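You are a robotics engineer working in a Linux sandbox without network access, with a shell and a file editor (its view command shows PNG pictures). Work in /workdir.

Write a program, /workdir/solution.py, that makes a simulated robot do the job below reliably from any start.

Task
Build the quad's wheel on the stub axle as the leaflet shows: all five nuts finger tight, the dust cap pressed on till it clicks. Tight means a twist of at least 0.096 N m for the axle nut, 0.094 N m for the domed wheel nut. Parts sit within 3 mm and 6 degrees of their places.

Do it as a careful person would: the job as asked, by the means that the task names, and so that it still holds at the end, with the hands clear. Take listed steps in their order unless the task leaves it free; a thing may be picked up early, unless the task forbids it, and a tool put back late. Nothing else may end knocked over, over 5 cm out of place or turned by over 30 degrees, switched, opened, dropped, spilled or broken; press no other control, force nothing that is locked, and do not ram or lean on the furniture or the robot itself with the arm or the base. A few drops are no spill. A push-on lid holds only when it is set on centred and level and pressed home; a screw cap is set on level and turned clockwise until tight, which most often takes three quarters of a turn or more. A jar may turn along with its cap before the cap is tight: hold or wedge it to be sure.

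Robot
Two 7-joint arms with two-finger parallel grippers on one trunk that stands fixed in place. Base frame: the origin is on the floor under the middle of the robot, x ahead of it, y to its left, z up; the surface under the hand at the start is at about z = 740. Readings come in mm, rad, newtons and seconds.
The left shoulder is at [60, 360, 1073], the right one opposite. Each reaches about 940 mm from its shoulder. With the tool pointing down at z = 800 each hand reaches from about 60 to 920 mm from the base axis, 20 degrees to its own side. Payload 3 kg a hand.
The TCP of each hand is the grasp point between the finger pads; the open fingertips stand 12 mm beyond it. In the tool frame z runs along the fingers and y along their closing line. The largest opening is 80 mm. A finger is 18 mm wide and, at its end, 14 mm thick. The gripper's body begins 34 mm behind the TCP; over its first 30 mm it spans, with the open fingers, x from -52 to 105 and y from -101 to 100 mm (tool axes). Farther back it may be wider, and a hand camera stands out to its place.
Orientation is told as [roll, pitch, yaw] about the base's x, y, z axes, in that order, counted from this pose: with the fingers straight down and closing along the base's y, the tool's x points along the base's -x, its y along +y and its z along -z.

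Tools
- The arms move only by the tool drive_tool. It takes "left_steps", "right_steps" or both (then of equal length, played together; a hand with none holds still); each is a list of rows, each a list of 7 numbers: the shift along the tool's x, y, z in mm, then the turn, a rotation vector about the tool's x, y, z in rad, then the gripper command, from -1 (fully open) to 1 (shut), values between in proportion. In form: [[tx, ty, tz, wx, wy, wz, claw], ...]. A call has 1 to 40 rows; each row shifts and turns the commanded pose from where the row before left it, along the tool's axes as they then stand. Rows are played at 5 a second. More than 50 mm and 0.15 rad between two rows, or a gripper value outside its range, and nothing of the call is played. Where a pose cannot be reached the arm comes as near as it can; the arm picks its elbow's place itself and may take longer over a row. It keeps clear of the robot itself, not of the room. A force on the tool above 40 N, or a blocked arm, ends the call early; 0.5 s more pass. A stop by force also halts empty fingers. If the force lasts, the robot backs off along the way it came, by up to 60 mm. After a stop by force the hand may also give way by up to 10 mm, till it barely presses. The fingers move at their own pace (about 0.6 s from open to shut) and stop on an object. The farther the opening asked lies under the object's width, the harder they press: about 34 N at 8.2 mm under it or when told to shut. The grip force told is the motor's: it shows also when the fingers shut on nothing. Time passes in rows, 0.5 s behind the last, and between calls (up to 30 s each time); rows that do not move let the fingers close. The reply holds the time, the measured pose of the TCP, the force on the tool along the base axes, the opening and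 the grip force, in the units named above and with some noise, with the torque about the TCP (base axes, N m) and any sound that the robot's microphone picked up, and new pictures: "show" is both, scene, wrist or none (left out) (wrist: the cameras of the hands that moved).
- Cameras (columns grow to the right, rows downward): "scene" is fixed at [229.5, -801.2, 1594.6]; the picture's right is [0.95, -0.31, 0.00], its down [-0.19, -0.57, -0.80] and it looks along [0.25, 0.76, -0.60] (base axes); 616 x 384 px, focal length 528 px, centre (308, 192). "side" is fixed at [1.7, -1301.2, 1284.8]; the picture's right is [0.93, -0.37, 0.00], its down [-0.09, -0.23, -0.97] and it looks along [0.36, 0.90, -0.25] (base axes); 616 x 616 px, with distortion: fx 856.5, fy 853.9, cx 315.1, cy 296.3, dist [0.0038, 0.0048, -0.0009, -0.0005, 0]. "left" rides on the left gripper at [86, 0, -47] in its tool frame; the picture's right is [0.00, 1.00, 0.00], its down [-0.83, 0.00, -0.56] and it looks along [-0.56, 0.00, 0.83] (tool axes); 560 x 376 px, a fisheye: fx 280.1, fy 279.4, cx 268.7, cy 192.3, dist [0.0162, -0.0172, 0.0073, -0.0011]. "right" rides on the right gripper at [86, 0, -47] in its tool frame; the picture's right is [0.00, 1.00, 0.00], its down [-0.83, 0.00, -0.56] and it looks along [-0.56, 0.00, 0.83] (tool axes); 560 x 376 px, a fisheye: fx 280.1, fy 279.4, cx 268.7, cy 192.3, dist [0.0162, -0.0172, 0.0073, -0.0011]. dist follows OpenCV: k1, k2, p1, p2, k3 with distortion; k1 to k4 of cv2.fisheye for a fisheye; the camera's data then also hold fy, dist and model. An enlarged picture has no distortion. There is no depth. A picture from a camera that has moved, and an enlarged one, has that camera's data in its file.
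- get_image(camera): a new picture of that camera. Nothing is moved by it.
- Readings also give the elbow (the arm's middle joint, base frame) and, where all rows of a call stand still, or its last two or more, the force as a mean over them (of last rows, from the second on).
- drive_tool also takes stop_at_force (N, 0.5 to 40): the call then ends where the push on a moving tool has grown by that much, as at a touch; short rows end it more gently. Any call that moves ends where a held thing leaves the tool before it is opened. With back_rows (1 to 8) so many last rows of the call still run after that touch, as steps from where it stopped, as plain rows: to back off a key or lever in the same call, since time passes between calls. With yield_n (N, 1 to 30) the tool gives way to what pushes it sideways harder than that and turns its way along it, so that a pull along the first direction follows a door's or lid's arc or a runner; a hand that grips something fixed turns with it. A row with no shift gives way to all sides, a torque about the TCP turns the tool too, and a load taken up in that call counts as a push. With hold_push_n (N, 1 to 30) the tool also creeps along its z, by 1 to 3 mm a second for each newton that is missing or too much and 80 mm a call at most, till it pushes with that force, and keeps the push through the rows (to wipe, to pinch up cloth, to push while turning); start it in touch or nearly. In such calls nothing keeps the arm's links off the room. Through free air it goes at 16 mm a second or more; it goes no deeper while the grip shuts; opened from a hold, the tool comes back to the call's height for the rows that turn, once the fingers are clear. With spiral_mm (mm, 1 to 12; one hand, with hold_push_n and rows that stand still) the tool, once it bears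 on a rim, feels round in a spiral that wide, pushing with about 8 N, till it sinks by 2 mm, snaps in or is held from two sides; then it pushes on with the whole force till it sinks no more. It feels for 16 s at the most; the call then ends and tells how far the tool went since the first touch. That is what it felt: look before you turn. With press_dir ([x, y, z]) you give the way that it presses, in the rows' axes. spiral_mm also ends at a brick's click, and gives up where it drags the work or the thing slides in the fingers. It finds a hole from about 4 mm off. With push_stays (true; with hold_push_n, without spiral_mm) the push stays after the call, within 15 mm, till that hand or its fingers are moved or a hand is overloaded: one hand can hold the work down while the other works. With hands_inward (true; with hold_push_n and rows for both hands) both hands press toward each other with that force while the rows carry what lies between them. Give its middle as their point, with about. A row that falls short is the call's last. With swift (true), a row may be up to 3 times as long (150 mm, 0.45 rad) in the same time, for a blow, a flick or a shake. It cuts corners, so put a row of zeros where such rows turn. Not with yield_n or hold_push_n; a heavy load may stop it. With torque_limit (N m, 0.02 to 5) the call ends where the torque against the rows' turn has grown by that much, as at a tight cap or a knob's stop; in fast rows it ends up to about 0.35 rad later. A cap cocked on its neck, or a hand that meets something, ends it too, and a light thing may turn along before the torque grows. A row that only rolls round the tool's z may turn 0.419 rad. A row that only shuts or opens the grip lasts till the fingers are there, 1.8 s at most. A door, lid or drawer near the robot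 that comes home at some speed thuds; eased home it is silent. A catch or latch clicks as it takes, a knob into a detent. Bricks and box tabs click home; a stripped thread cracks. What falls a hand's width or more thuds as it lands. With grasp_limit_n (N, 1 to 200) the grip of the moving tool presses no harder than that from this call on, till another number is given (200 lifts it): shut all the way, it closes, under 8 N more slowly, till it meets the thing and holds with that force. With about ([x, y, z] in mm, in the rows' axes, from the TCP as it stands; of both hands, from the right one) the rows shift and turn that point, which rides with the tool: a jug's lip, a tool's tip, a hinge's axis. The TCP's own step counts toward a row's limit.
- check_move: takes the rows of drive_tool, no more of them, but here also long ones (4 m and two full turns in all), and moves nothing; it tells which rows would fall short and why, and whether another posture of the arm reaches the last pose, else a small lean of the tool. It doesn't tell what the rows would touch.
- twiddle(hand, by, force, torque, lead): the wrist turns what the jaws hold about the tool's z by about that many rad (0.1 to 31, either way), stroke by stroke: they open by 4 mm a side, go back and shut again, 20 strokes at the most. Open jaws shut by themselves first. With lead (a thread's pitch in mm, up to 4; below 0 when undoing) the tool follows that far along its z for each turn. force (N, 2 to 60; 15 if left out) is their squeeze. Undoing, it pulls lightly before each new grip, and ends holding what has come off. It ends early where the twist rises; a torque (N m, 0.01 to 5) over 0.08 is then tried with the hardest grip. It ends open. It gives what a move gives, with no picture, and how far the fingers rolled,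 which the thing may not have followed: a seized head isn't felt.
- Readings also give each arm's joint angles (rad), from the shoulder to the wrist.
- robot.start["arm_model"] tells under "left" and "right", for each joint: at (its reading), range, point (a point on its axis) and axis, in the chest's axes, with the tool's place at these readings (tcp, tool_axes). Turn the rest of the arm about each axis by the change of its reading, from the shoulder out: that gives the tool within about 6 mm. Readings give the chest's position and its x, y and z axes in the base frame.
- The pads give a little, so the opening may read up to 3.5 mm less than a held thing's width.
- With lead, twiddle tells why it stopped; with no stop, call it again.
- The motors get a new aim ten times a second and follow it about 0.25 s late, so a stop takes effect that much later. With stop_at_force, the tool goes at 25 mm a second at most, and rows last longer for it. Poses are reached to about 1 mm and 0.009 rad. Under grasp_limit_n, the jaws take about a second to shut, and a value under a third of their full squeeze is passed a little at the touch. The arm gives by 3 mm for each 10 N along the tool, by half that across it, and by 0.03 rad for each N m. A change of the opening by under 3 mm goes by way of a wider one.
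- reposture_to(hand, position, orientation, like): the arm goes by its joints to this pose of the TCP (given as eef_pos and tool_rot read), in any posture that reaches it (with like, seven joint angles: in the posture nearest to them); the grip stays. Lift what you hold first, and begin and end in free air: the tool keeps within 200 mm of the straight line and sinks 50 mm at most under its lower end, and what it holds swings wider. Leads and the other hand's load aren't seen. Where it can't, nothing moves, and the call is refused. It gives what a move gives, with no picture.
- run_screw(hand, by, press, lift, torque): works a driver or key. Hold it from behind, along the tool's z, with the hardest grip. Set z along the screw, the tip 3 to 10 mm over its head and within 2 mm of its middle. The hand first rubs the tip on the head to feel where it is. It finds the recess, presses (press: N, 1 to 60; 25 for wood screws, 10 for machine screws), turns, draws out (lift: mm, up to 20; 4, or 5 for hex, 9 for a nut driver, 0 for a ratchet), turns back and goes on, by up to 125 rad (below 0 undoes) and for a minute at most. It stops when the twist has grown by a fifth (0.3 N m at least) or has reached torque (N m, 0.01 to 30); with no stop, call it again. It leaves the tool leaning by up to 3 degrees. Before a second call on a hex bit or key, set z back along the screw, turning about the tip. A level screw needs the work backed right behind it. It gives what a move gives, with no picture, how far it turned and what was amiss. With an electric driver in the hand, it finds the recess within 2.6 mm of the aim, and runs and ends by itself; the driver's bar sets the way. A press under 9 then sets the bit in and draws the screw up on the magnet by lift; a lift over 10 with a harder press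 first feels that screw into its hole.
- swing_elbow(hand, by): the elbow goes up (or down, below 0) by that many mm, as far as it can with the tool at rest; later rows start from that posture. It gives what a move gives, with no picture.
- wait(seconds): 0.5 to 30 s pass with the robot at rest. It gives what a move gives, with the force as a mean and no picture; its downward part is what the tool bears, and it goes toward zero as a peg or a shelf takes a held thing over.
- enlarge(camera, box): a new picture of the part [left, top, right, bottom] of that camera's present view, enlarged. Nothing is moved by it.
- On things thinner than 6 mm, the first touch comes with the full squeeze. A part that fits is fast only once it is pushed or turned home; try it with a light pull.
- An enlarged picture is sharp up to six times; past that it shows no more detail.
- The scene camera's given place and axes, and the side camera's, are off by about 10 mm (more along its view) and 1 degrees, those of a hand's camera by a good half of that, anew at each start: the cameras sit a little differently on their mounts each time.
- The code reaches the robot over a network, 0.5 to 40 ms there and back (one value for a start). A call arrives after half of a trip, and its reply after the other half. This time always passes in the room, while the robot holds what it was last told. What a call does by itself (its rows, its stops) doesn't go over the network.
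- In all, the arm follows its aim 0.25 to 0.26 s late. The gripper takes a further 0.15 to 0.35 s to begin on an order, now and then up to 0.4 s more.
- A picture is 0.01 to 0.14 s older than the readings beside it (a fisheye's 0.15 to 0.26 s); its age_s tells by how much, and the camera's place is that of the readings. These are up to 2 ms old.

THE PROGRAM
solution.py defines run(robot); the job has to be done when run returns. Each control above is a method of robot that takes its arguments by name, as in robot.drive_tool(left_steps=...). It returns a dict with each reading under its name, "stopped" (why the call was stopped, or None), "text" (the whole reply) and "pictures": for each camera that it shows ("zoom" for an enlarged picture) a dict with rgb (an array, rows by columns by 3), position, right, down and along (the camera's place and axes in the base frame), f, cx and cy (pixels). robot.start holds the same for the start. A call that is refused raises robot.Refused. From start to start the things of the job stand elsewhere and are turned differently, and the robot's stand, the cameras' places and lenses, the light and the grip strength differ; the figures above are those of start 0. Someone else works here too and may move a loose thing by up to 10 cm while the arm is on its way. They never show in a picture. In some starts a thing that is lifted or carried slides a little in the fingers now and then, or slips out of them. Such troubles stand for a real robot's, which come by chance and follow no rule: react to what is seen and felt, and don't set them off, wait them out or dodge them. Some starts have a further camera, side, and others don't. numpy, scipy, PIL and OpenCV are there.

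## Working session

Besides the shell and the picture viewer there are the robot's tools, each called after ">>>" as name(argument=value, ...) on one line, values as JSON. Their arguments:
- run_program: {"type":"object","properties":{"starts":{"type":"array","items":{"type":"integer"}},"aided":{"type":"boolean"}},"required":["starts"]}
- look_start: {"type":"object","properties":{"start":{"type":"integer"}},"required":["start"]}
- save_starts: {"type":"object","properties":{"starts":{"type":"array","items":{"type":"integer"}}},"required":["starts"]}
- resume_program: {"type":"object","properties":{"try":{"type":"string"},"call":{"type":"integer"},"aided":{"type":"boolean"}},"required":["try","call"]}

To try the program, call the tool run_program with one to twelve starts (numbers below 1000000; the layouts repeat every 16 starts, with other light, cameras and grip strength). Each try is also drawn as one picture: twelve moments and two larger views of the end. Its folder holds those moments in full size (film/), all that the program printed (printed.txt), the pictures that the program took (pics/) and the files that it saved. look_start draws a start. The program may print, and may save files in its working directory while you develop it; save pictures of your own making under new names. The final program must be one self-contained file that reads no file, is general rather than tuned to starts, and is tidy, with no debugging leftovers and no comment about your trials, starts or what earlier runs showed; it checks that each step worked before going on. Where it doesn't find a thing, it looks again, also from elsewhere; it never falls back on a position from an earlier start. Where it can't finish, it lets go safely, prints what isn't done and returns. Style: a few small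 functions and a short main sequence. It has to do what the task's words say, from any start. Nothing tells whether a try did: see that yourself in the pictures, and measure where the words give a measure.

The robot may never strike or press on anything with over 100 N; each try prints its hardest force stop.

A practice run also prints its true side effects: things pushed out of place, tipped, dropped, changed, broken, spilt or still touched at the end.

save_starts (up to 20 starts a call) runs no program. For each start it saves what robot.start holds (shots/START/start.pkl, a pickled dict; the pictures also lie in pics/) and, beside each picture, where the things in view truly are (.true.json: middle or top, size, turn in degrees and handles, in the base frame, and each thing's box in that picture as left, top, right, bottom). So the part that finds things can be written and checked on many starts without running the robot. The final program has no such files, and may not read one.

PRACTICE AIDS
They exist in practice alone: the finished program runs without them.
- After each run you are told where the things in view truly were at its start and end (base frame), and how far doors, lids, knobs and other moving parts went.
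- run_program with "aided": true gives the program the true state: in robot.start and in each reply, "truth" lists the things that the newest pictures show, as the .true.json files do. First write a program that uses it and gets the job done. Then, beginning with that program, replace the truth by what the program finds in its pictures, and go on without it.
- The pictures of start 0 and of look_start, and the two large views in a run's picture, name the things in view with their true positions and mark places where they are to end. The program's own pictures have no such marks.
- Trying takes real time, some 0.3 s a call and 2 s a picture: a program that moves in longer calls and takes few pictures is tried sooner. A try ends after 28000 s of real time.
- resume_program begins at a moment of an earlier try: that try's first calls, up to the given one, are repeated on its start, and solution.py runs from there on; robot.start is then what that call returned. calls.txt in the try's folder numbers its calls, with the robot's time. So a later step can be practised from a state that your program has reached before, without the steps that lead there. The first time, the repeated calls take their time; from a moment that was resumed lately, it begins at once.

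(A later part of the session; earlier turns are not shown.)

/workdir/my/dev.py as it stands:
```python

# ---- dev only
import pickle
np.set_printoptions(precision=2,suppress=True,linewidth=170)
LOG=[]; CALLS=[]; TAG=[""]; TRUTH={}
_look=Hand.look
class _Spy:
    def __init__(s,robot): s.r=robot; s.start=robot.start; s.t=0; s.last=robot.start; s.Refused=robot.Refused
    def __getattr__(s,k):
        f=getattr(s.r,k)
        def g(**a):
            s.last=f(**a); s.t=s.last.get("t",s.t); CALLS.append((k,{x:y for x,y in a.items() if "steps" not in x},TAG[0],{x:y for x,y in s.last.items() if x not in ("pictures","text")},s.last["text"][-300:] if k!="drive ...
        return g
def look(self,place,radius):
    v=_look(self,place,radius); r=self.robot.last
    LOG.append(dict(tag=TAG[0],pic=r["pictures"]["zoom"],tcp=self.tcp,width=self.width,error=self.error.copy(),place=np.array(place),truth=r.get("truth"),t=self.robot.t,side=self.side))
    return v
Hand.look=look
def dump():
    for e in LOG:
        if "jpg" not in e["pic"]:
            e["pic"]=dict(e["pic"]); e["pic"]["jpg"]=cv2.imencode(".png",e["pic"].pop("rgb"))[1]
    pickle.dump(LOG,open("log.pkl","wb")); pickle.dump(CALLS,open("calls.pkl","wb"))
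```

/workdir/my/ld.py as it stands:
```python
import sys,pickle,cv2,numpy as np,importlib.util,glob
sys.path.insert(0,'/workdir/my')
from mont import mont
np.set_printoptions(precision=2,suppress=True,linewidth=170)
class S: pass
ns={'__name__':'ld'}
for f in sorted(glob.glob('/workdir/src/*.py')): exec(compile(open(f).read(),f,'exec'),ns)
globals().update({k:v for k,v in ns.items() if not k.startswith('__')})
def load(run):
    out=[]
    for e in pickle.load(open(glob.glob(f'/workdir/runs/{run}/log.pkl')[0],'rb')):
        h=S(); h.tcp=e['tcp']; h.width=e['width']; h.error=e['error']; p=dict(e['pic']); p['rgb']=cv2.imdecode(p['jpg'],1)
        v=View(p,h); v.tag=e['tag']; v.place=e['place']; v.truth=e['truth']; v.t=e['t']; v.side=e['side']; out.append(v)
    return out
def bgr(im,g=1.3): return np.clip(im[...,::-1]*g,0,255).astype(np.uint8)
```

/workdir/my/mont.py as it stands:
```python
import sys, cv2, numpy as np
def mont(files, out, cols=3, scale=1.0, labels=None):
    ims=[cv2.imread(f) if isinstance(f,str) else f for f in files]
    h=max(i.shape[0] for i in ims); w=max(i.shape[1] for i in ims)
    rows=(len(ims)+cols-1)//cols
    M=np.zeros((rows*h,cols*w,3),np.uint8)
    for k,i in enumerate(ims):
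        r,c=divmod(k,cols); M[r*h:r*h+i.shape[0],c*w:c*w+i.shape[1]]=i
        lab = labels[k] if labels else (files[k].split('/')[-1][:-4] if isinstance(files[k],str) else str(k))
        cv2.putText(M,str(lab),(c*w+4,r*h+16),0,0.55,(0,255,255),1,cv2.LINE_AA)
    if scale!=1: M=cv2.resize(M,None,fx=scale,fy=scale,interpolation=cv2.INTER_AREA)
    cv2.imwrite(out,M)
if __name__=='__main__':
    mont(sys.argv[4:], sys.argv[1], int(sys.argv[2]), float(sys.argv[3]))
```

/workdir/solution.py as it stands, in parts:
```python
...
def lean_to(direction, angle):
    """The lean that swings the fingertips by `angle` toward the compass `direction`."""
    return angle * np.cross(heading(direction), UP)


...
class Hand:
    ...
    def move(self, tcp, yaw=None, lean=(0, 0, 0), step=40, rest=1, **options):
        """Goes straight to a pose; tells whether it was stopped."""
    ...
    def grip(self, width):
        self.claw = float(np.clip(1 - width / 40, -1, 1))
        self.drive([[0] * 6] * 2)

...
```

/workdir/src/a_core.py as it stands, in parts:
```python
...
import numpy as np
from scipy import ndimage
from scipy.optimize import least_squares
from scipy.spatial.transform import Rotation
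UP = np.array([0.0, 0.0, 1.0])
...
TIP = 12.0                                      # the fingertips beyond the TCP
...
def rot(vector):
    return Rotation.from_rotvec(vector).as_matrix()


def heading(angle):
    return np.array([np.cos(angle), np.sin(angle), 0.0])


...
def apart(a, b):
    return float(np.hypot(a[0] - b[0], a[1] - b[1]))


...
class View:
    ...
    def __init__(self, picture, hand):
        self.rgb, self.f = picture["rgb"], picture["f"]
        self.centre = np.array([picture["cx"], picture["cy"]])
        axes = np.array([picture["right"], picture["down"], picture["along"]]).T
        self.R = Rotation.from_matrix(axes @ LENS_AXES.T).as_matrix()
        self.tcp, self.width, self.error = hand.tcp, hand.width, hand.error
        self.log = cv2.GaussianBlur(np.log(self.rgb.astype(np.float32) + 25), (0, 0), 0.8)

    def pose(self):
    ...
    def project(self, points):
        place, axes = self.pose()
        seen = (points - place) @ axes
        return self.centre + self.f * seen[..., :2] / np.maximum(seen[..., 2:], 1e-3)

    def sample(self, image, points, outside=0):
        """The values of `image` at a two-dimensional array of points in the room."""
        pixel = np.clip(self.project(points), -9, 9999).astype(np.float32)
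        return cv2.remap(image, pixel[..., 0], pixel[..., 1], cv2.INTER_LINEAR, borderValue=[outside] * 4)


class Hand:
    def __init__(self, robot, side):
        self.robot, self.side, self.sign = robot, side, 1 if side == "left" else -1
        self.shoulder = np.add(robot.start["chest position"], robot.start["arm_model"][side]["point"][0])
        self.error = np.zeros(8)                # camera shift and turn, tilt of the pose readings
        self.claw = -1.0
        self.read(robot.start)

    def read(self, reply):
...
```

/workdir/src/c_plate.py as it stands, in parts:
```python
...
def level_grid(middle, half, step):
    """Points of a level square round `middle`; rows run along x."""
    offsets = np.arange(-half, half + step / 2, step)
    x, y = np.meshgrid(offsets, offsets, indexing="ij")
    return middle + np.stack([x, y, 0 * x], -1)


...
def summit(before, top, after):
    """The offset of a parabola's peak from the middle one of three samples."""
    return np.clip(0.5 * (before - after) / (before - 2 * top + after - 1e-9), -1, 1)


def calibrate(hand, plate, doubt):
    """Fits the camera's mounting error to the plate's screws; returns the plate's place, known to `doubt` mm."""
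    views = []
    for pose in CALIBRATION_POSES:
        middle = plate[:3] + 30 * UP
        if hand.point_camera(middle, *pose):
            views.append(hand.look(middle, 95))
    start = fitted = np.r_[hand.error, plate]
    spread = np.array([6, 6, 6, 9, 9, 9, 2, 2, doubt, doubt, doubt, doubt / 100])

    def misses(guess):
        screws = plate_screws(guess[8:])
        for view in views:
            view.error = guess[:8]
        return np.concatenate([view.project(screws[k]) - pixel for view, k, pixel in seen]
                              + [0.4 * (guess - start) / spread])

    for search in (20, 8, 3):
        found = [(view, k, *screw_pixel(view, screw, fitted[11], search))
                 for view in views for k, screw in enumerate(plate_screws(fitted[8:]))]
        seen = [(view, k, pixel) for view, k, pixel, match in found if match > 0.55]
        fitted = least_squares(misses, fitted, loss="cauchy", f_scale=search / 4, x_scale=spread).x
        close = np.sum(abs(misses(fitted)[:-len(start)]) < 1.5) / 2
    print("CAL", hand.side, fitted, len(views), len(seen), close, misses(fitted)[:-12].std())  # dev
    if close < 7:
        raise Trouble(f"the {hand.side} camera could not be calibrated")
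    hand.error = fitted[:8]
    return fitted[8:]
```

View /workdir/my/m1.png

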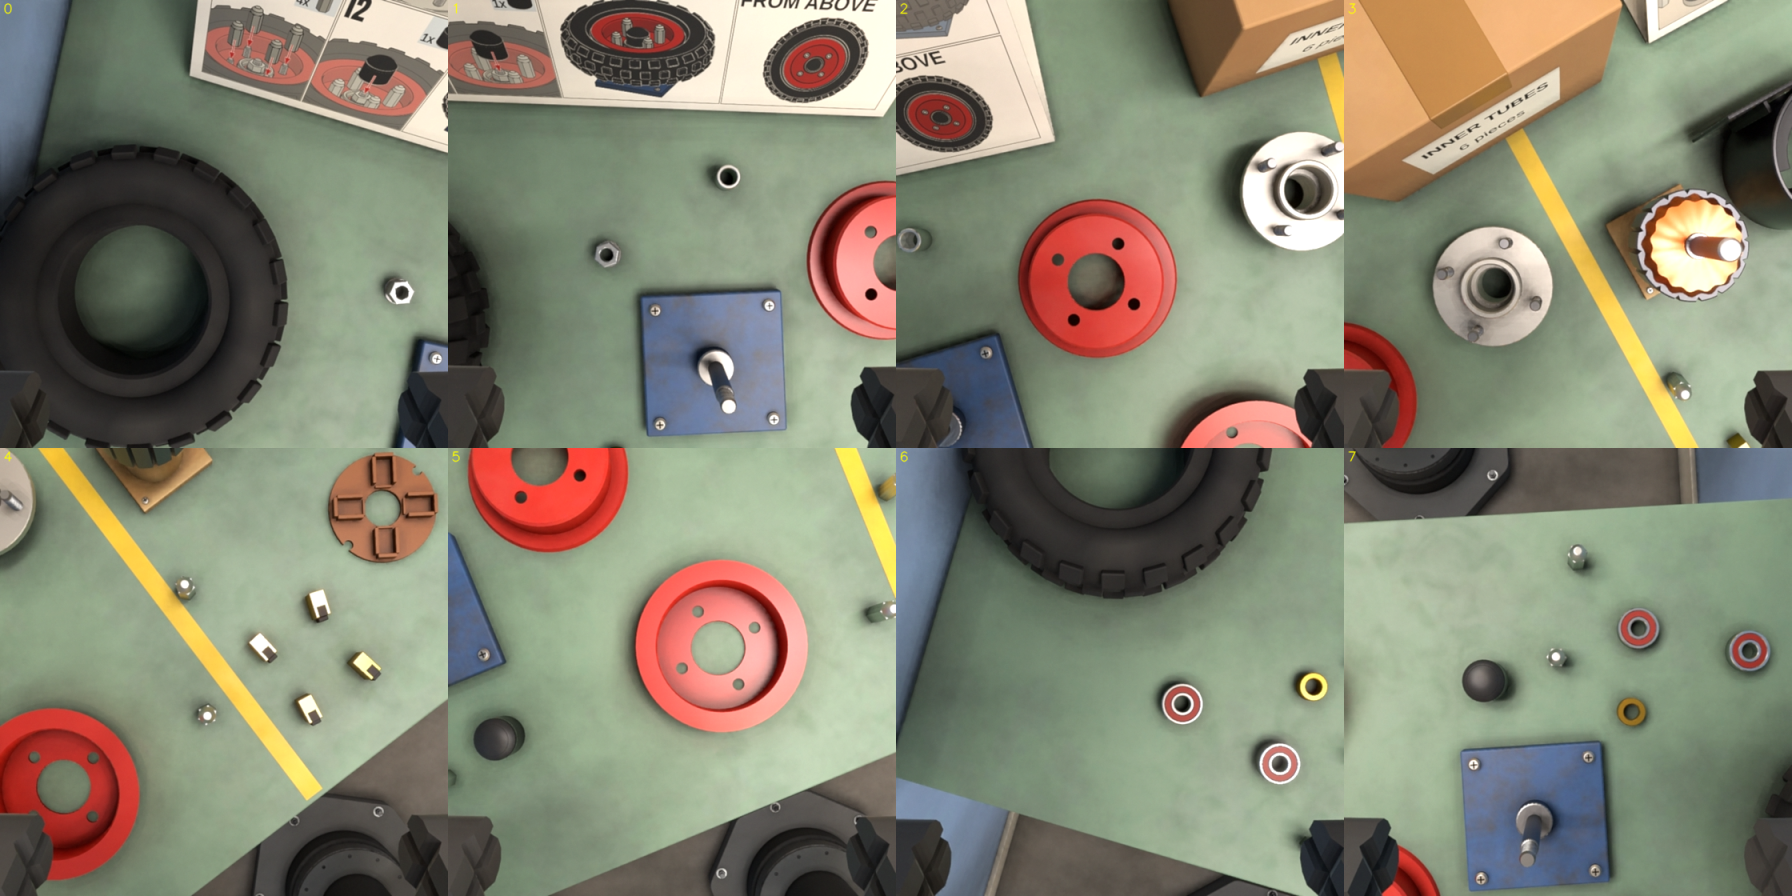

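```bash
cd /workdir; cat > src/d_parts.py <<'E'

# ---------------------------------------------------------------- the parts and how they look

STUD_CIRCLE = 33.0


def ring(radius, z, count=40, at=(0, 0), facing=0):
    """Edge points as rows of place, tangent and the side from which they show (zero: from all sides)."""
    angle = np.linspace(0, 2 * np.pi, count, endpoint=False)
    cos, sin, zero = np.cos(angle), np.sin(angle), 0 * angle
    return np.stack([at[0] + radius * cos, at[1] + radius * sin, zero + z, -sin, cos, zero,
                     facing * cos, facing * sin, zero], 1)


def four_rings(radius, z):
    return np.vstack([ring(radius, z, 16, STUD_CIRCLE * heading(k * np.pi / 2)) for k in range(4)])


def hexagon(across, z, facing=0):
    flats = np.repeat(ring(across / 2, z, 6, facing=facing), 7, axis=0)
    flats[:, :3] += flats[:, 3:6] * np.tile(np.linspace(-0.24, 0.24, 7) * across, 6)[:, None]
    return flats


@dataclass(eq=False)
class Kind:
    name: str
    count: int
    radius: float
    height: float
    edges: list
    colour: tuple                               # its name, and the radius and height where it shows
    width: float                                # the opening at which the fingers meet it
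    tips: float                                 # the fingertips above its underside when it is held
    period: float = 0.0                         # the turn after which it looks the same (0: round)
    inside: bool = False                        # held by spreading the fingers in its bore


COLLAR = Kind("brass collar", 1, 11, 8, [ring(11, 7.4), ring(6.4, 7.4), ring(11, 0.1, facing=1)],
              ("brass", 8.7, 8), 22, 1.5)
BEARING = Kind("wheel bearing", 2, 16, 10,
               [ring(13.45, 9.75), ring(8.9, 9.75), ring(15.9, 9.7), ring(15.8, 0.2, facing=1)],
               ("red", 11.2, 9.8), 32, 3)
TUBE = Kind("distance tube", 1, 9, 20, [ring(8.95, 19.6), ring(6.45, 19.6), ring(8.9, 0.3, facing=1)],
            ("steel", 7.7, 20), 18, 6)
HUB = Kind("wheel hub", 1, 43, 53, [ring(42.7, 35, 60), ring(16.3, 44.5), ring(20.8, 44.5), four_rings(3, 53.1)],
           ("steel", 39, 35), 42, 37, np.pi / 2)
AXLE_NUT = Kind("axle nut", 1, 10.5, 10, [hexagon(17, 10), ring(5.33, 10), ring(10.45, 1.8, facing=1)],
                ("steel", 7, 10), 17, 5.5, np.pi / 3)
LOWER_RIM = Kind("lower rim half", 1, 64, 22,
                 [ring(21.45, 22.2), ring(50.8, 20.7, facing=1), four_rings(4.65, 22.2), ring(63.8, 0.2, facing=1)],
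                 ("red", 43, 22), 14, 16, np.pi / 2, True)
TYRE = Kind("tyre", 1, 109, 58, [ring(51.7, 45.4, 80), ring(51.7, 11.4, 80, facing=-1)],
            ("black", 80, 56), 75, 33, 0, True)
UPPER_RIM = Kind("upper rim half", 1, 64, 22, [ring(64, 22, 60), ring(49.45, 22), ring(21.2, 1), four_rings(4.5, 1.5)],
                 ("red", 57, 22), 68, 6, np.pi / 2, True)
DOMED_NUT = Kind("domed nut", 4, 7.5, 28, [ring(3, 28, 24), hexagon(13, 22, 1), hexagon(13, 0, 1)],
                 ("steel", 2, 28), 13, 14, np.pi / 3)
CAP = Kind("dust cap", 1, 16, 26, [ring(11.9, 25.6), ring(15.9, 21), ring(15.9, 0.3, facing=1)],
           ("black", 13, 24), 32, 12)
KINDS = [TYRE, LOWER_RIM, UPPER_RIM, HUB, BEARING, CAP, COLLAR, AXLE_NUT, TUBE, DOMED_NUT]


def placed(edges, pose):
    """Places, tangents and facings of edge points; a pose is the underside's middle, the turn and two tilts."""
    R = rot([pose[4], pose[5], 0]) @ rot(pose[3] * UP)
    return pose[:3] + edges[:, :3] @ R.T, edges[:, 3:6] @ R.T, edges[:, 6:] @ R.T


def showing(view, edges, pose):
    """Those edge points that face the camera and are not behind a finger."""
    places, _, facings = placed(edges, pose)
    rays = view.pose()[0] - places
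    rays /= np.linalg.norm(rays, axis=1)[:, None]
    faces = (np.sum(facings * rays, 1) > 0.15) | ~facings.any(1)
    ahead = (places[:, None] + np.arange(0, 60.0)[:, None] * rays[:, None] - view.tcp) @ view.R
    x, depth, z = ahead[..., 0], abs(ahead[..., 1]) - view.width / 2, ahead[..., 2]
    finger = (abs(x) < 10) & (z < TIP + 1) & (depth > -0.5) & (depth < 15 + 0.6 * np.clip(-z - 5, 0, 20))
    return edges[faces & ~finger.any(1)]


def nearby_edges(view, places, tangents, reach):
    """For each point the strongest edge within `reach` pixels: its pixel, its normal, and whether there is one."""
    pixels = view.project(places)
    normals = (view.project(places + 0.1 * tangents) - pixels)[:, ::-1] * (1, -1)
    normals /= np.linalg.norm(normals, axis=1)[:, None] + 1e-12
    offsets = np.arange(-reach - 1, reach + 1.01, 0.5)
    line = np.clip(pixels[:, None] + offsets[:, None] * normals[:, None], -9, 9999).astype(np.float32)
    profile = cv2.remap(view.log, line[..., 0], line[..., 1], cv2.INTER_LINEAR, borderMode=cv2.BORDER_REPLICATE)
    slope = np.linalg.norm(profile[:, 2:] - profile[:, :-2], axis=2)
    best, row = slope[:, 1:-1].argmax(1) + 1, np.arange(len(pixels))
    before, top, after = slope[row, best - 1], slope[row, best], slope[row, best + 1]
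    found = (top >= np.maximum(before, after)) & (top > 0.03) & view.holds(places)
    return pixels + (offsets[best + 1] + 0.5 * summit(before, top, after))[:, None] * normals, normals, found


def fit(view, kind, pose, free=(0, 1, 3), reach=2.0):
    """Adjusts the `free` numbers of a pose to the picture's edges; returns it with the share of edges found."""
    pose, free = np.array(pose, float), [i for i in free if i != 3 or kind.period]
    scale = view.f / np.linalg.norm(pose[:3] - view.pose()[0])
    for span in (reach, reach / 2, 0.6, 0.4, 0.3):
        edges, span = showing(view, np.vstack(kind.edges), pose), max(1.5, round(span * scale))
        if len(edges) < 10:
            return pose, 0.0
        pixels, normals, found = nearby_edges(view, *placed(edges, pose)[:2], span)

        def misses(change):
            moved = pose.copy()
            moved[free] += change
            return np.r_[np.sum((view.project(placed(edges, moved)[0]) - pixels) * normals, 1)[found], 0.01 * change]

        pose[free] += least_squares(misses, np.zeros(len(free)), loss="cauchy", f_scale=span / 4, max_nfev=12).x
    return pose, found.mean()


def edge_field(view, grid):
    """Edge directions on a level grid, as complex numbers of doubled angle and of length up to one."""
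    flat = view.sample(view.log, grid)
    field = ((cv2.Scharr(flat, -1, 0, 1) + 1j * cv2.Scharr(flat, -1, 1, 0)) ** 2).sum(2) / 32 ** 2
    return field / (abs(field) + 0.025 ** 2)


def likely_places(view, kind, middle, half, step):
    """Places near `middle`, best first, at which the picture's edges run like those of the part."""
    edges = np.vstack([e for e in kind.edges if not e[:, 6:].any() or e[0, 2] > kind.height / 2])
    edges = edges[abs(np.sum(edges[:, :2] * edges[:, 3:5], 1)) < 0.3 * np.hypot(*edges[:, :2].T)]
    size = int(kind.radius / step) + 2
    grid, score = level_grid(middle, half + size * step, step), 0
    for z in np.unique(edges[:, 2].round()):
        level = edges[edges[:, 2].round() == z]
        radii = np.hypot(*level[:, :2].T)
        x, y, _ = np.moveaxis(level_grid(np.zeros(3), size * step, step), -1, 0)
        weight = np.exp(-((np.hypot(x, y)[..., None] - radii) / step) ** 2) / radii * step / np.pi ** 1.5 / 2
        kernel = weight.sum(2) * np.exp(-2j * np.arctan2(x * 0 + y, x))
        score = score + signal.fftconvolve(edge_field(view, grid + z * UP), kernel, "same").real / len(edges)
    peaks = (score == ndimage.maximum_filter(score, size)) & (score > 0.15)
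    peaks &= abs(grid - middle).max(2) <= half
    order = np.argsort(-score[peaks])
    return grid[peaks][order], score[peaks][order]

E
python3 - <<'E'
s=open('/workdir/src/a_core.py').read()
s=s.replace("from scipy import ndimage\n","from scipy import ndimage, signal\n")
s=s.replace('''    def sample(self''','''    def holds(self, points):
        return (abs(self.project(points) - np.array(self.rgb.shape[1::-1]) / 2) < len(self.rgb) / 2 - 3).all(-1)

    def sample(self''')
open('/workdir/src/a_core.py','w').write(s)
E
cat > my/sv2.py <<'E'
import sys,time; sys.path.insert(0,'/workdir/my')
from ld import *
V=load(sys.argv[1]); out=[]
for v in V:
    if v.tag!='tile': continue
    im=bgr(v.rgb).copy(); t=time.time()
    for k in KINDS[4:]:
        P,sc=likely_places(v,k,v.place,150,0.7)
        for p,s in list(zip(P,sc))[:6]:
            if s<0.25: continue
            x,q=max((fit(v,k,[*p,a,0,0],reach=1.5) for a in ([0,.26,.52,.78] if k.period else [0])),key=lambda o:o[1])
            if q>0.5: out.append((tuple((x[:2]/20).round()),k.name,x[:2].round(1),round(s,2),round(q,2)))
    print(time.time()-t,end=' ')
print()
for o in sorted(out,key=lambda o:(o[0],-o[3]*o[4])): print(*o[1:])
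E
python3 my/sv2.py 016_start14 | head -120 | column -c 200
```

```text
bash: column: command not found
```

```bash
cd /workdir; python3 my/sv2.py 016_start14 | head -120 | paste - - - | cut -c1-200
```

```text
6.058212995529175 6.473007917404175 6.819370746612549 7.2513322830200195 6.736011028289795 6.671705961227417 8.281461954116821 6.937727689743042 	domed nut [539.7 339.7] 0.68 1.0	distance tube [ 568.1
brass collar [ 565.6 -169. ] 0.42 0.59	distance tube [ 568.1 -111.1] 0.51 0.62	axle nut [ 567.8 -111.8] 0.52 0.53
brass collar [ 565.6 -113.9] 0.44 0.56	domed nut [608.  -47.1] 0.61 1.0	brass collar [608.8 -42.6] 0.46 0.6
domed nut [598.5  80.9] 0.63 0.79	axle nut [598.3  77.8] 0.61 0.51	wheel bearing [596.6 384.4] 0.95 0.98
wheel bearing [596.2 384.6] 0.98 0.92	axle nut [596.1 384.6] 0.95 0.91	distance tube [596.6 389.2] 0.97 0.88
distance tube [597.8 381.8] 0.96 0.76	axle nut [596.3 384.4] 0.8 0.82	brass collar [595.7 386.1] 0.81 0.68
dust cap [599.4 382.1] 0.87 0.6	dust cap [596.5 390.1] 0.84 0.57	domed nut [596.9 391.6] 0.76 0.56
axle nut [ 618.  -164.9] 0.53 0.58	domed nut [ 616.9 -160.7] 0.48 0.62	brass collar [ 626.9 -113. ] 0.41 0.64
distance tube [610.4 -44.4] 0.51 0.66	domed nut [625.2 114.9] 0.63 0.75	axle nut [626.5 113.6] 0.61 0.51
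distance tube [626.1 260.2] 0.86 0.64	brass collar [625.7 257.1] 0.84 0.61	axle nut [625.1 256.8] 0.83 0.58
axle nut [629.7 258.5] 0.61 0.72	wheel bearing [626.9 260.8] 0.72 0.61	dust cap [629.7 264.1] 0.76 0.57
brass collar [628.6 262.6] 0.56 0.56	distance tube [626.  257.3] 0.56 0.53	wheel bearing [619.4 469.8] 0.97 1.0
distance tube [619.3 465.1] 0.96 0.81	dust cap [620.9 461.5] 0.9 0.6	wheel bearing [619.5 470.4] 0.98 1.0
axle nut [619.4 470. ] 0.93 0.96	distance tube [619.2 472.4] 0.98 0.89	axle nut [619.3 470.1] 0.87 0.83
brass collar [619.7 472.7] 0.8 0.68	dust cap [621.3 475.9] 0.84 0.64	brass collar [619.4 471.3] 0.87 0.56
axle nut [634.2  49.6] 0.64 0.53	domed nut [630.4 254. ] 0.53 0.73	dust cap [630.1 257.2] 0.6 0.56
domed nut [661.2  88.7] 0.66 0.83	brass collar [661.2 375.2] 0.97 1.0	axle nut [662.  378.4] 0.83 0.69
axle nut [660.7 376.3] 0.87 0.62	distance tube [660.3 373.5] 0.86 0.58	domed nut [659.7 381.3] 0.56 0.85
distance tube [659.9 381.1] 0.91 0.52	domed nut [660.7 373.1] 0.8 0.55	distance tube [688.4 579.4] 0.4 0.68
brass collar [690.  579.3] 0.41 0.52	domed nut [694.8 -92.6] 0.7 0.92	distance tube [693.6 -91.4] 0.55 0.69
axle nut [697.6 -91.5] 0.51 0.73	axle nut [701.4 -90.9] 0.52 0.58	brass collar [696.9 -92.1] 0.51 0.56
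domed nut [706.9 -87.5] 0.49 0.58	domed nut [691.2 245.8] 0.63 0.73	domed nut [690.5 254.8] 0.74 0.6
axle nut [704.2 285.4] 0.68 0.59	brass collar [706.1 519.3] 0.39 0.53	brass collar [694.5 545.6] 0.4 0.59
distance tube [692.6 547.7] 0.38 0.6	axle nut [697.4 618. ] 0.39 0.63	wheel bearing [ 768.9 -178.6] 0.4 0.53
distance tube [ 771.4 -174.8] 0.77 0.55	domed nut [789.8 129.1] 0.72 0.54	domed nut [784.6 245.6] 0.65 0.59
distance tube [784. 245.] 0.6 0.54	domed nut [784.3 254.8] 0.73 0.58	distance tube [788.  250.8] 0.52 0.59
domed nut [784.3 338.4] 0.63 0.74	domed nut [805.8 -26.1] 0.48 0.82	axle nut [805.1 -25. ] 0.48 0.54
axle nut [826.1 374.8] 0.91 1.0	distance tube [825.3 381.1] 0.77 0.61	brass collar [827.9 375.6] 0.71 0.62
brass collar [827.5 376.2] 0.62 0.69	wheel bearing [825.9 374.9] 0.63 0.57	dust cap [834.6 -11.3] 0.83 0.76
wheel bearing [830.5 -16.3] 0.54 0.52	wheel bearing [837.2  -5.9] 0.66 0.69	brass collar [840.3  -5.7] 0.5 0.63
distance tube [840.3  -8.9] 0.5 0.54	domed nut [833. 128.] 0.61 0.67	axle nut [ 862.6 -197.7] 0.43 0.52
domed nut [857.1 -29.3] 0.7 1.0	axle nut [857.2 -28.3] 0.6 0.52	domed nut [858.   20.9] 0.5 0.63
axle nut [860.7  27.8] 0.44 0.55	distance tube [881.6 279.3] 0.97 1.0	axle nut [882.8 279.2] 0.94 0.67
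domed nut [877.6 279.8] 0.67 0.68	brass collar [883.1 277.4] 0.74 0.52	axle nut [965.9 207.6] 0.67 0.67
brass collar [965.9 208.1] 0.43 0.54	domed nut [961.7 228.9] 0.64 0.68	dust cap [958.4 222.3] 0.62 0.68
dust cap [958.2 218.6] 0.6 0.68	wheel bearing [961.8 217.3] 0.45 0.65	wheel bearing [962.3 223. ] 0.44 0.63
distance tube [961.2 228.8] 0.49 0.56	axle nut [966.8 233.7] 0.66 0.6	brass collar [967.3 234.1] 0.44 0.57
axle nut [966.4 428.5] 0.4 0.63	brass collar [968.6 428.1] 0.34 0.54	domed nut [961.  432.4] 0.43 0.69
domed nut [967.7 460.5] 0.51 0.68	domed nut [969.5 522.8] 0.55 0.75	distance tube [969.5 523. ] 0.34 0.71
wheel bearing [973.6 242.6] 0.42 0.67	distance tube [989.7 324.8] 0.52 0.71	dust cap [987.4 319. ] 0.49 0.68
```

```bash
cd /workdir; python3 - <<'E'
s=open('/workdir/src/d_parts.py').read()
a=s.index('def edge_field')
s=s[:a]+'''def colours(view, points):
    """For each colour, at which of a two-dimensional array of points the picture shows it."""
    shade = np.log(view.sample(view.soft, points) + 5) - view.table_shade
    red, green, blue = np.moveaxis(shade, -1, 0)
    bright = shade.mean(-1)
    found = dict(table=np.linalg.norm(shade - bright[..., None], axis=-1) < 0.085, red=red - green > 0.6,
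                 brass=(green - blue > 0.2) & (red - green < 0.6) & (red > green),
                 tape=(green - blue > 0.5) & (red - green < 0.5))
    found["black"] = (bright < -0.45) & ~(found["table"] | found["red"] | found["brass"])
    found["steel"] = ~(found["red"] | found["brass"])
    return {name: where & view.holds(points) for name, where in found.items()}


def stands_on_table(view, kind, place):
    """Whether the part's colour shows at a place, with bare table round it."""
    colour, radius, z = kind.colour
    around = colours(view, place + ring(kind.radius + 10, 0)[None, :, :3])
    return (colours(view, place + ring(radius, z)[None, :, :3])[colour].mean() > 0.55
            and np.mean(around["table"] | around["tape"]) > 0.3)


def likely_places(view, kind, middle, half):
    """Places near `middle`, best first, where the picture's edges run like the part's rings; with scores."""
    rings = [e for e in kind.edges if np.ptp(np.hypot(*e[:, :2].T)) < 2 and e[0, 2] > kind.height / 2]
    step = max(0.8, kind.radius / 50)
    size = int(kind.radius / step) + 2
    x, y, _ = np.moveaxis(level_grid(np.zeros(3), size * step, step), -1, 0)
    grid, score = level_grid(middle, half + size * step, step), 0
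    for edges in rings:
        flat = view.sample(view.log, grid + edges[0, 2] * UP)
        field = np.sum((cv2.Scharr(flat, -1, 0, 1) + 1j * cv2.Scharr(flat, -1, 1, 0)) ** 2, 2) / 32 ** 2
        band = np.exp(-((np.hypot(x, y) - np.hypot(*edges[:, :2].T).mean()) / step) ** 2)
        kernel = band / band.sum() * np.exp(-2j * np.arctan2(y, x))
        score = score + signal.fftconvolve(field / (abs(field) + 0.04 ** 2), kernel, "same").real / len(rings)
    peaks = (score == ndimage.maximum_filter(score, 7)) & (score > 0.25) & (abs(grid - middle).max(2) <= half)
    order = np.argsort(-score[peaks])
    return grid[peaks][order], score[peaks][order]


def best_fit(view, kind, place, reach=1.5):
    """The best level fit near a place, over all turns of the part."""
    turns = np.arange(0, kind.period, 2.5 / min(kind.radius, STUD_CIRCLE)) if kind.period else [0]
    return max((fit(view, kind, [*place, turn, 0, 0], reach=reach) for turn in turns), key=lambda found: found[1])


def sightings(view, kind, middle, half):
    """Poses and scores of what looks like this kind of part, standing on the table within `half` of `middle`."""
    found = []
    for place, score in zip(*likely_places(view, kind, middle, half)):
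        if all(apart(place, pose) > kind.radius / 2 for pose, _ in found) and stands_on_table(view, kind, place):
            pose, share = best_fit(view, kind, place)
            found.append((pose, (score + 2 * share) / 3))
            if len(found) > 2 * kind.count + 2:
                break
    return found

'''
open('/workdir/src/d_parts.py','w').write(s)
s=open('/workdir/src/a_core.py').read()
s=s.replace("""        self.log = cv2.GaussianBlur(np.log(self.rgb.astype(np.float32) + 25), (0, 0), 0.8)
""","""        self.table_shade = hand.table_shade
        self.soft = cv2.GaussianBlur(self.rgb.astype(np.float32), (0, 0), 1.0)
        self.log = cv2.GaussianBlur(np.log(self.rgb.astype(np.float32) + 25), (0, 0), 0.8)
""").replace("""        self.claw = -1.0
        self.read(robot.start)""","""        self.table_shade = None                 # the table's colour in this hand's camera
        self.claw = -1.0
        self.read(robot.start)""")
open('/workdir/src/a_core.py','w').write(s)
s=open('/workdir/src/c_plate.py').read()
s=s.replace("""    hand.error = fitted[:8]
""","""    hand.error, hand.table_shade = fitted[:8], table_shade(views)
""").replace('''def calibrate(''','''def table_shade(views):
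    pixels = np.log(np.vstack([view.soft[::8, ::8].reshape(-1, 3) for view in views]) + 5)
    return np.median(pixels[2 * pixels[:, 1] > pixels[:, 0] + pixels[:, 2] + 0.2], 0)


def calibrate(''')
open('/workdir/src/c_plate.py','w').write(s)
s=open('/workdir/my/ld.py').read()
s=s.replace("h.error=e['error'];","h.error=e['error']; h.table_shade=None;").replace("    return out\n","""    for side,tag in (('left','cal'),('right','calR')):
        c=[v for v in out if v.side==side][1 if side=='left' else 0:][:6]
        if c:
            sh=table_shade(c)
            for v in out:
                if v.side==side: v.table_shade=sh
    return out
""")
open('/workdir/my/ld.py','w').write(s)
E
cat > my/sv2.py <<'E'
import sys,time; sys.path.insert(0,'/workdir/my')
from ld import *
for run in sys.argv[1:]:
    V=load(run); t=time.time(); T=[v for v in V if v.tag=='tile']; W=[v for v in V if v.tag=='wide']
    print(run,T[0].table_shade); taken=[]
    for k in KINDS:
        F=sorted([f for v in (W if k.radius>20 else T) for f in sightings(v,k,v.place,135)],key=lambda f:-f[1])
        o=[]
        for p,s in F:
            if all(apart(p,q)>k.radius for q,_ in o) and all(apart(p,q)>r+k.radius-3 for q,r in taken): o.append((p,s))
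        taken+=[(p,k.radius) for p,s in o[:k.count]]
        print('  ',k.name.ljust(15),' '.join(f"{'| ' if i==k.count else ''}({p[0]:.0f},{p[1]:.0f}){s:.2f}" for i,(p,s) in enumerate(o[:k.count+3])))
    print('  time',round(time.time()-t,1))
E
python3 my/sv2.py 016_start14 016_start1 016_start6 016_start12 015_start8 015_start9
```

```text
016_start14 [4.66 4.79 4.61]
   tyre            (785,573)0.79
   lower rim half  (812,152)0.96 | (631,84)0.70
   upper rim half  (630,81)0.98
   wheel hub       (833,-9)0.90 | (955,221)0.54 (814,-205)0.47 (965,441)0.43
   wheel bearing   (619,470)0.99 (597,384)0.96
   dust cap        (629,263)0.76 | (788,246)0.31 (498,11)0.27 (496,-74)0.26
   brass collar    (661,375)0.98 | (923,-73)0.32
   axle nut        (826,375)0.96 | (883,279)0.75 (695,-91)0.62 (782,252)0.56
   distance tube   (882,279)0.98 | (694,-91)0.63 (610,-44)0.60 (627,-111)0.59
   domed nut       (540,340)0.86 (695,-93)0.86 (616,319)0.84 (608,-47)0.84 | (620,328)0.74 (787,338)0.68 (691,339)0.67
  time 88.1
016_start1 [4.88 5.   4.81]
   tyre            (487,497)0.85
   lower rim half  (636,49)0.96 | (447,49)0.68
   upper rim half  (446,48)0.98
   wheel hub       (611,-86)0.91 | (770,109)0.60 (432,168)0.41 (653,196)0.29
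   wheel bearing   (652,215)0.98 (655,312)0.97
   dust cap        (429,152)0.76 | (588,196)0.35 (296,367)0.31 (490,197)0.29
   brass collar    (386,250)0.99 | (362,-220)0.44
   axle nut        (428,314)0.96 | (376,159)0.74 (698,-59)0.70 (382,-40)0.62
   distance tube   (376,162)0.97 | (383,-45)0.65 (696,-63)0.63 (468,-49)0.63
   domed nut       (697,-63)0.91 (469,-47)0.87 (382,-44)0.87 (425,192)0.86 | (584,288)0.77 (491,289)0.69 (585,204)0.68
  time 82.7
016_start6 [4.79 4.91 4.72]
   tyre            (773,483)0.87
   lower rim half  (860,125)0.86 | (629,105)0.81
   upper rim half  (629,105)0.98
   wheel hub       (828,-22)0.89 | (974,226)0.54 (978,528)0.45 (968,447)0.41
   wheel bearing   (550,241)0.97 (622,427)0.95
   dust cap        (866,263)0.54 | (783,247)0.29 (493,-76)0.28
   brass collar    (737,154)0.98 | (661,-78)0.50
   axle nut        (636,351)0.88 | (845,315)0.88 (693,201)0.62 (618,-164)0.59
   distance tube   (845,314)0.65 | (688,199)0.64 (568,-164)0.59 (568,-111)0.56
   domed nut       (689,199)0.89 (535,121)0.88 (660,-82)0.86 (569,-60)0.86 | (617,-111)0.67 (689,339)0.67 (784,255)0.61
  time 98.3
016_start12 [4.63 4.79 4.65]
   tyre            (598,535)0.90
   lower rim half  (682,131)0.96 | (517,145)0.65
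   upper rim half  (519,145)0.98
   wheel hub       (573,-34)0.92 | (803,130)0.56 (799,350)0.46 (492,356)0.31
   wheel bearing   (493,358)0.96 (413,-53)0.94
   dust cap        (692,320)0.79 | (636,246)0.34 (343,6)0.25
   brass collar    (419,368)0.99 | (416,-169)0.50
   axle nut        (395,438)0.95 | (743,-33)0.71 (681,4)0.67 (488,239)0.60
   distance tube   (473,-66)0.98 | (742,-37)0.68 (680,1)0.60 (419,-112)0.59
   domed nut       (742,-37)0.90 (679,2)0.89 (486,236)0.86 (376,125)0.86 | (638,339)0.77 (539,338)0.69 (540,246)0.68
  time 85.4
015_start8 [4.71 4.92 4.8 ]
   tyre            (698,463)0.83
   lower rim half  (842,66)0.87 | (693,51)0.68
   upper rim half  (683,49)0.96
   wheel hub       (818,-64)0.70 | (971,127)0.55 (805,-167)0.55 (696,-83)0.49
   wheel bearing   (897,176)0.97 (757,-257)0.47
   dust cap        (606,227)0.64 | (784,194)0.32 (716,-63)0.29 (492,367)0.26
   brass collar    (631,-52)0.98 | (825,-159)0.40 (514,-124)0.35 (922,-122)0.34
   axle nut        (660,184)0.94 | (892,301)0.74 (620,177)0.55 (691,201)0.53
   distance tube   (890,300)0.98 | (696,195)0.53 (707,-65)0.49 (785,201)0.49
   domed nut       (617,171)0.85 (672,-42)0.79 (783,288)0.73 (691,289)0.66 | (689,205)0.61 (783,196)0.59 (791,296)0.52
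  time 89.9
015_start9 [4.65 4.85 4.77]
   tyre            (687,465)0.83
   lower rim half  (839,75)0.88 | (691,57)0.64
   upper rim half  (682,55)0.96
   wheel hub       (800,-79)0.72 | (805,-216)0.51 (731,-58)0.49 (980,142)0.46
   wheel bearing   (634,275)0.98 (640,-56)0.94 | (758,-253)0.47
   dust cap        (693,-63)0.39 | (779,196)0.24
   brass collar    (891,252)0.99 | (825,-159)0.42 (922,-123)0.35
   axle nut        (627,205)0.56 | (782,202)0.55 (590,247)0.53 (701,-34)0.52
   distance tube   (710,-134)0.65 | (695,-41)0.60 (697,195)0.51 (594,245)0.49
   domed nut       (587,238)0.86 (593,247)0.74 (691,288)0.71 (784,288)0.67 | (784,196)0.65 (696,-36)0.62 (690,204)0.59
  time 78.8
```

```bash
cd /workdir; cat > my/sv3.py <<'E'
import sys,time; sys.path.insert(0,'/workdir/my')
from ld import *
out=[]
for run,pts in (('016_start6',[(866,263),(636,351),(845,315)]),('015_start9',[(693,-63),(627,205),(710,-134)]),('015_start8',[(606,227),(558,116),(541,33)])):
    T=[v for v in load(run) if v.tag=='tile']
    for p in pts:
        P=np.array([*p,750.]); TT=sorted(T,key=lambda v:apart(v.pose()[0],P))[:2]
        for v in TT: out.append(bgr(v.sample(v.rgb,level_grid(P,35,0.28))))
mont(out,'/workdir/my/m1.png',6,1)
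import cProfile,pstats
v=T[1]
cProfile.run('for k in KINDS[4:]: sightings(v,k,v.place,135)','/tmp/p'); pstats.Stats('/tmp/p').sort_stats('cumtime').print_stats(14)
E
python3 my/sv3.py | tail -20 | cut -c1-150
```

```text
   Ordered by: cumulative time
   List reduced from 293 to 14 due to restriction <14>

   ncalls  tottime  percall  cumtime  percall filename:lineno(function)
        1    0.000    0.000    8.604    8.604 {built-in method builtins.exec}
        1    0.000    0.000    8.604    8.604 <string>:1(<module>)
        6    0.001    0.000    8.604    1.434 /workdir/src/d_parts.py:161(sightings)
       24    0.000    0.000    7.793    0.325 /workdir/src/d_parts.py:155(best_fit)
  8716/30    0.006    0.000    7.792    0.260 {built-in method builtins.max}
      101    0.001    0.000    7.791    0.077 /workdir/src/d_parts.py:158(<genexpr>)
       77    0.021    0.000    7.790    0.101 /workdir/src/d_parts.py:97(fit)
```

View /workdir/my/m1.png

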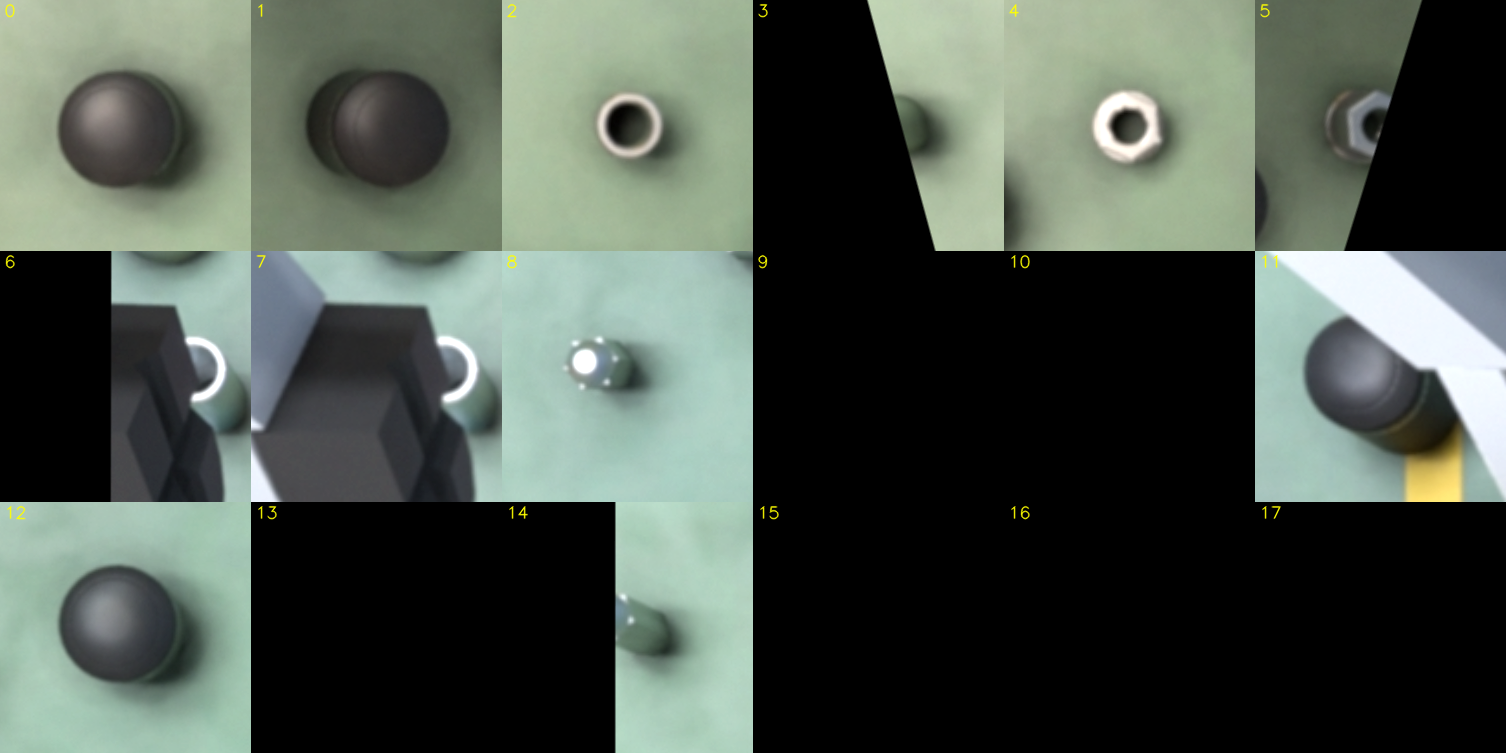

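```bash
cd /workdir; cat > my/t11.py <<'E'
def run(robot):
    robot=_Spy(robot)
    Rr=Hand(robot,"right"); P=np.array([480,-330,1020.]); cam=robot.start["pictures"]["side"]; C=np.array(cam["position"])
    d=(P+[0,0,50]-C); d/=np.linalg.norm(d); az=np.arctan2(d[1],d[0]); el=np.arcsin(-d[2])
    Rr.grip(27); out=[]
    for yaw in (az-np.pi/2,az+np.pi,az):
        Rr.move(P,yaw,lean_to(az,-el),rest=3)
        v=(P+[0,0,50]-C)@np.array([cam["right"],cam["down"],cam["along"]]).T; u=np.array([cam["cx"],cam["cy"]])+cam["f"]*v[:2]/v[2]
        z=robot.enlarge(camera="side",box=[int(u[0]-105),int(u[1]-115),int(u[0]+105),int(u[1]+95)])["pictures"]["zoom"]
        out.append((z,Rr.tcp,Rr.R))
    pickle.dump(out,open("hand.pkl","wb"))
E
cat src/*.py my/dev.py my/t11.py > solution.py; ls shots/*/pics/000_side.png | tr '\n' ' '
```

```text
shots/0/pics/000_side.png shots/1/pics/000_side.png shots/10/pics/000_side.png shots/11/pics/000_side.png shots/12/pics/000_side.png shots/13/pics/000_side.png shots/14/pics/000_side.png shots/15/pics/000_side.png shots/2/pics/000_side.png shots/3/pics/000_side.png shots/4/pics/000_side.png shots/5/pics/000_side.png shots/6/pics/000_side.png shots/7/pics/000_side.png shots/8/pics/000_side.png shots/9/pics/000_side.png 
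```

>>> run_program(starts=[0], aided=true)

```text
start 0: the program ran to its end; ended at 18 s after 7 calls; force stops 0; side effects: none; picture: runs/017_start0/film.png
truly, at the start (base frame, mm): brass collar middle [431.0, 367.0, 744.0], turned 159.0 degrees; distance tube middle [490.0, 541.0, 750.0], turned -158.0 degrees; wheel bearing middle [492.0, 210.0, 745.0], turned -63.0 degrees; wheel bearing middle [528.0, 333.0, 745.0], turned 34.0 degrees; wheel hub middle [741.0, -82.0, 766.0], turned 13.0 degrees; red rim half middle [722.0, 75.0, 751.0], turned -69.0 degrees; red rim half middle [534.0, 95.0, 751.0], turned 162.0 degrees; knobbly tyre middle [678.0, 509.0, 769.0], turned -23.0 degrees; axle nut middle [734.0, 197.0, 745.0], turned -86.0 degrees; domed wheel nut middle [454.0, -18.0, 754.0], turned -3.0 degrees; domed wheel nut middle [519.0, -107.0, 754.0], turned 13.0 degrees; domed wheel nut middle [449.0, -57.0, 754.0], turned -112.0 degrees; domed wheel nut middle [612.0, -50.0, 754.0], turned 119.0 degrees; black dust cap middle [758.0, 278.0, 753.0], turned -7.0 degrees; copper-wound armature middle [698.0, -187.0, 809.0], turned -90.0 degrees; brass brush holder middle [521.0, -162.0, 747.0], turned 5.0 degrees
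truly, at the end (base frame, mm): brass collar middle [431.0, 367.0, 744.0], turned 159.0 degrees; distance tube middle [490.0, 541.0, 750.0], turned -158.0 degrees; wheel bearing middle [492.0, 210.0, 745.0], turned -63.0 degrees; wheel bearing middle [528.0, 333.0, 745.0], turned 34.0 degrees; wheel hub middle [741.0, -82.0, 766.0], turned 13.0 degrees; red rim half middle [722.0, 75.0, 751.0], turned -69.0 degrees; red rim half middle [534.0, 95.0, 751.0], turned 162.0 degrees; knobbly tyre middle [678.0, 509.0, 769.0], turned -23.0 degrees; axle nut middle [734.0, 197.0, 745.0], turned -86.0 degrees; domed wheel nut middle [454.0, -18.0, 754.0], turned -3.0 degrees; domed wheel nut middle [519.0, -107.0, 754.0], turned 13.0 degrees; domed wheel nut middle [449.0, -57.0, 754.0], turned -112.0 degrees; domed wheel nut middle [612.0, -50.0, 754.0], turned 119.0 degrees; black dust cap middle [758.0, 278.0, 753.0], turned -7.0 degrees; motor bearing middle [458.0, -332.0, 745.0], turned -90.0 degrees; motor bearing middle [458.0, -397.0, 745.0], turned -90.0 degrees
```

```bash
cd /workdir; python3 - <<'E'
import sys; sys.path.insert(0,'/workdir/my')
from ld import *
out=[]
for k,(z,p,R) in enumerate(pickle.load(open('runs/017_start0/hand.pkl','rb'))):
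    a=R[:,0] if k==0 else R[:,1]
    g=np.arange(-140,140,0.5); h=np.arange(-240,40,0.5); U,W=np.meshgrid(g,h)
    P=p+U[...,None]*a+W[...,None]*R[:,2]
    v=(P-np.array(z['position']))@np.array([z['right'],z['down'],z['along']]).T; u=(np.array([z['cx'],z['cy']])+z['f']*v[...,:2]/v[...,2:]).astype(np.float32)
    im=bgr(cv2.remap(z['rgb'],u[...,0],u[...,1],1),1.2).copy()
    for x in range(-140,140,20): cv2.line(im,((x+140)*2,0),((x+140)*2,560),(0,255,255) if x==0 else (0,160,0),1); cv2.putText(im,str(x),((x+140)*2,555),0,0.35,(0,0,255))
    for y in range(-240,40,20): cv2.line(im,(0,(y+240)*2),(560,(y+240)*2),(0,255,255) if y==0 else (0,160,0),1); cv2.putText(im,str(y),(0,(y+240)*2),0,0.35,(0,0,255))
    out.append(im)
mont(out,'my/m1.png',3,1.1)
E
```

```text
(no output)
```

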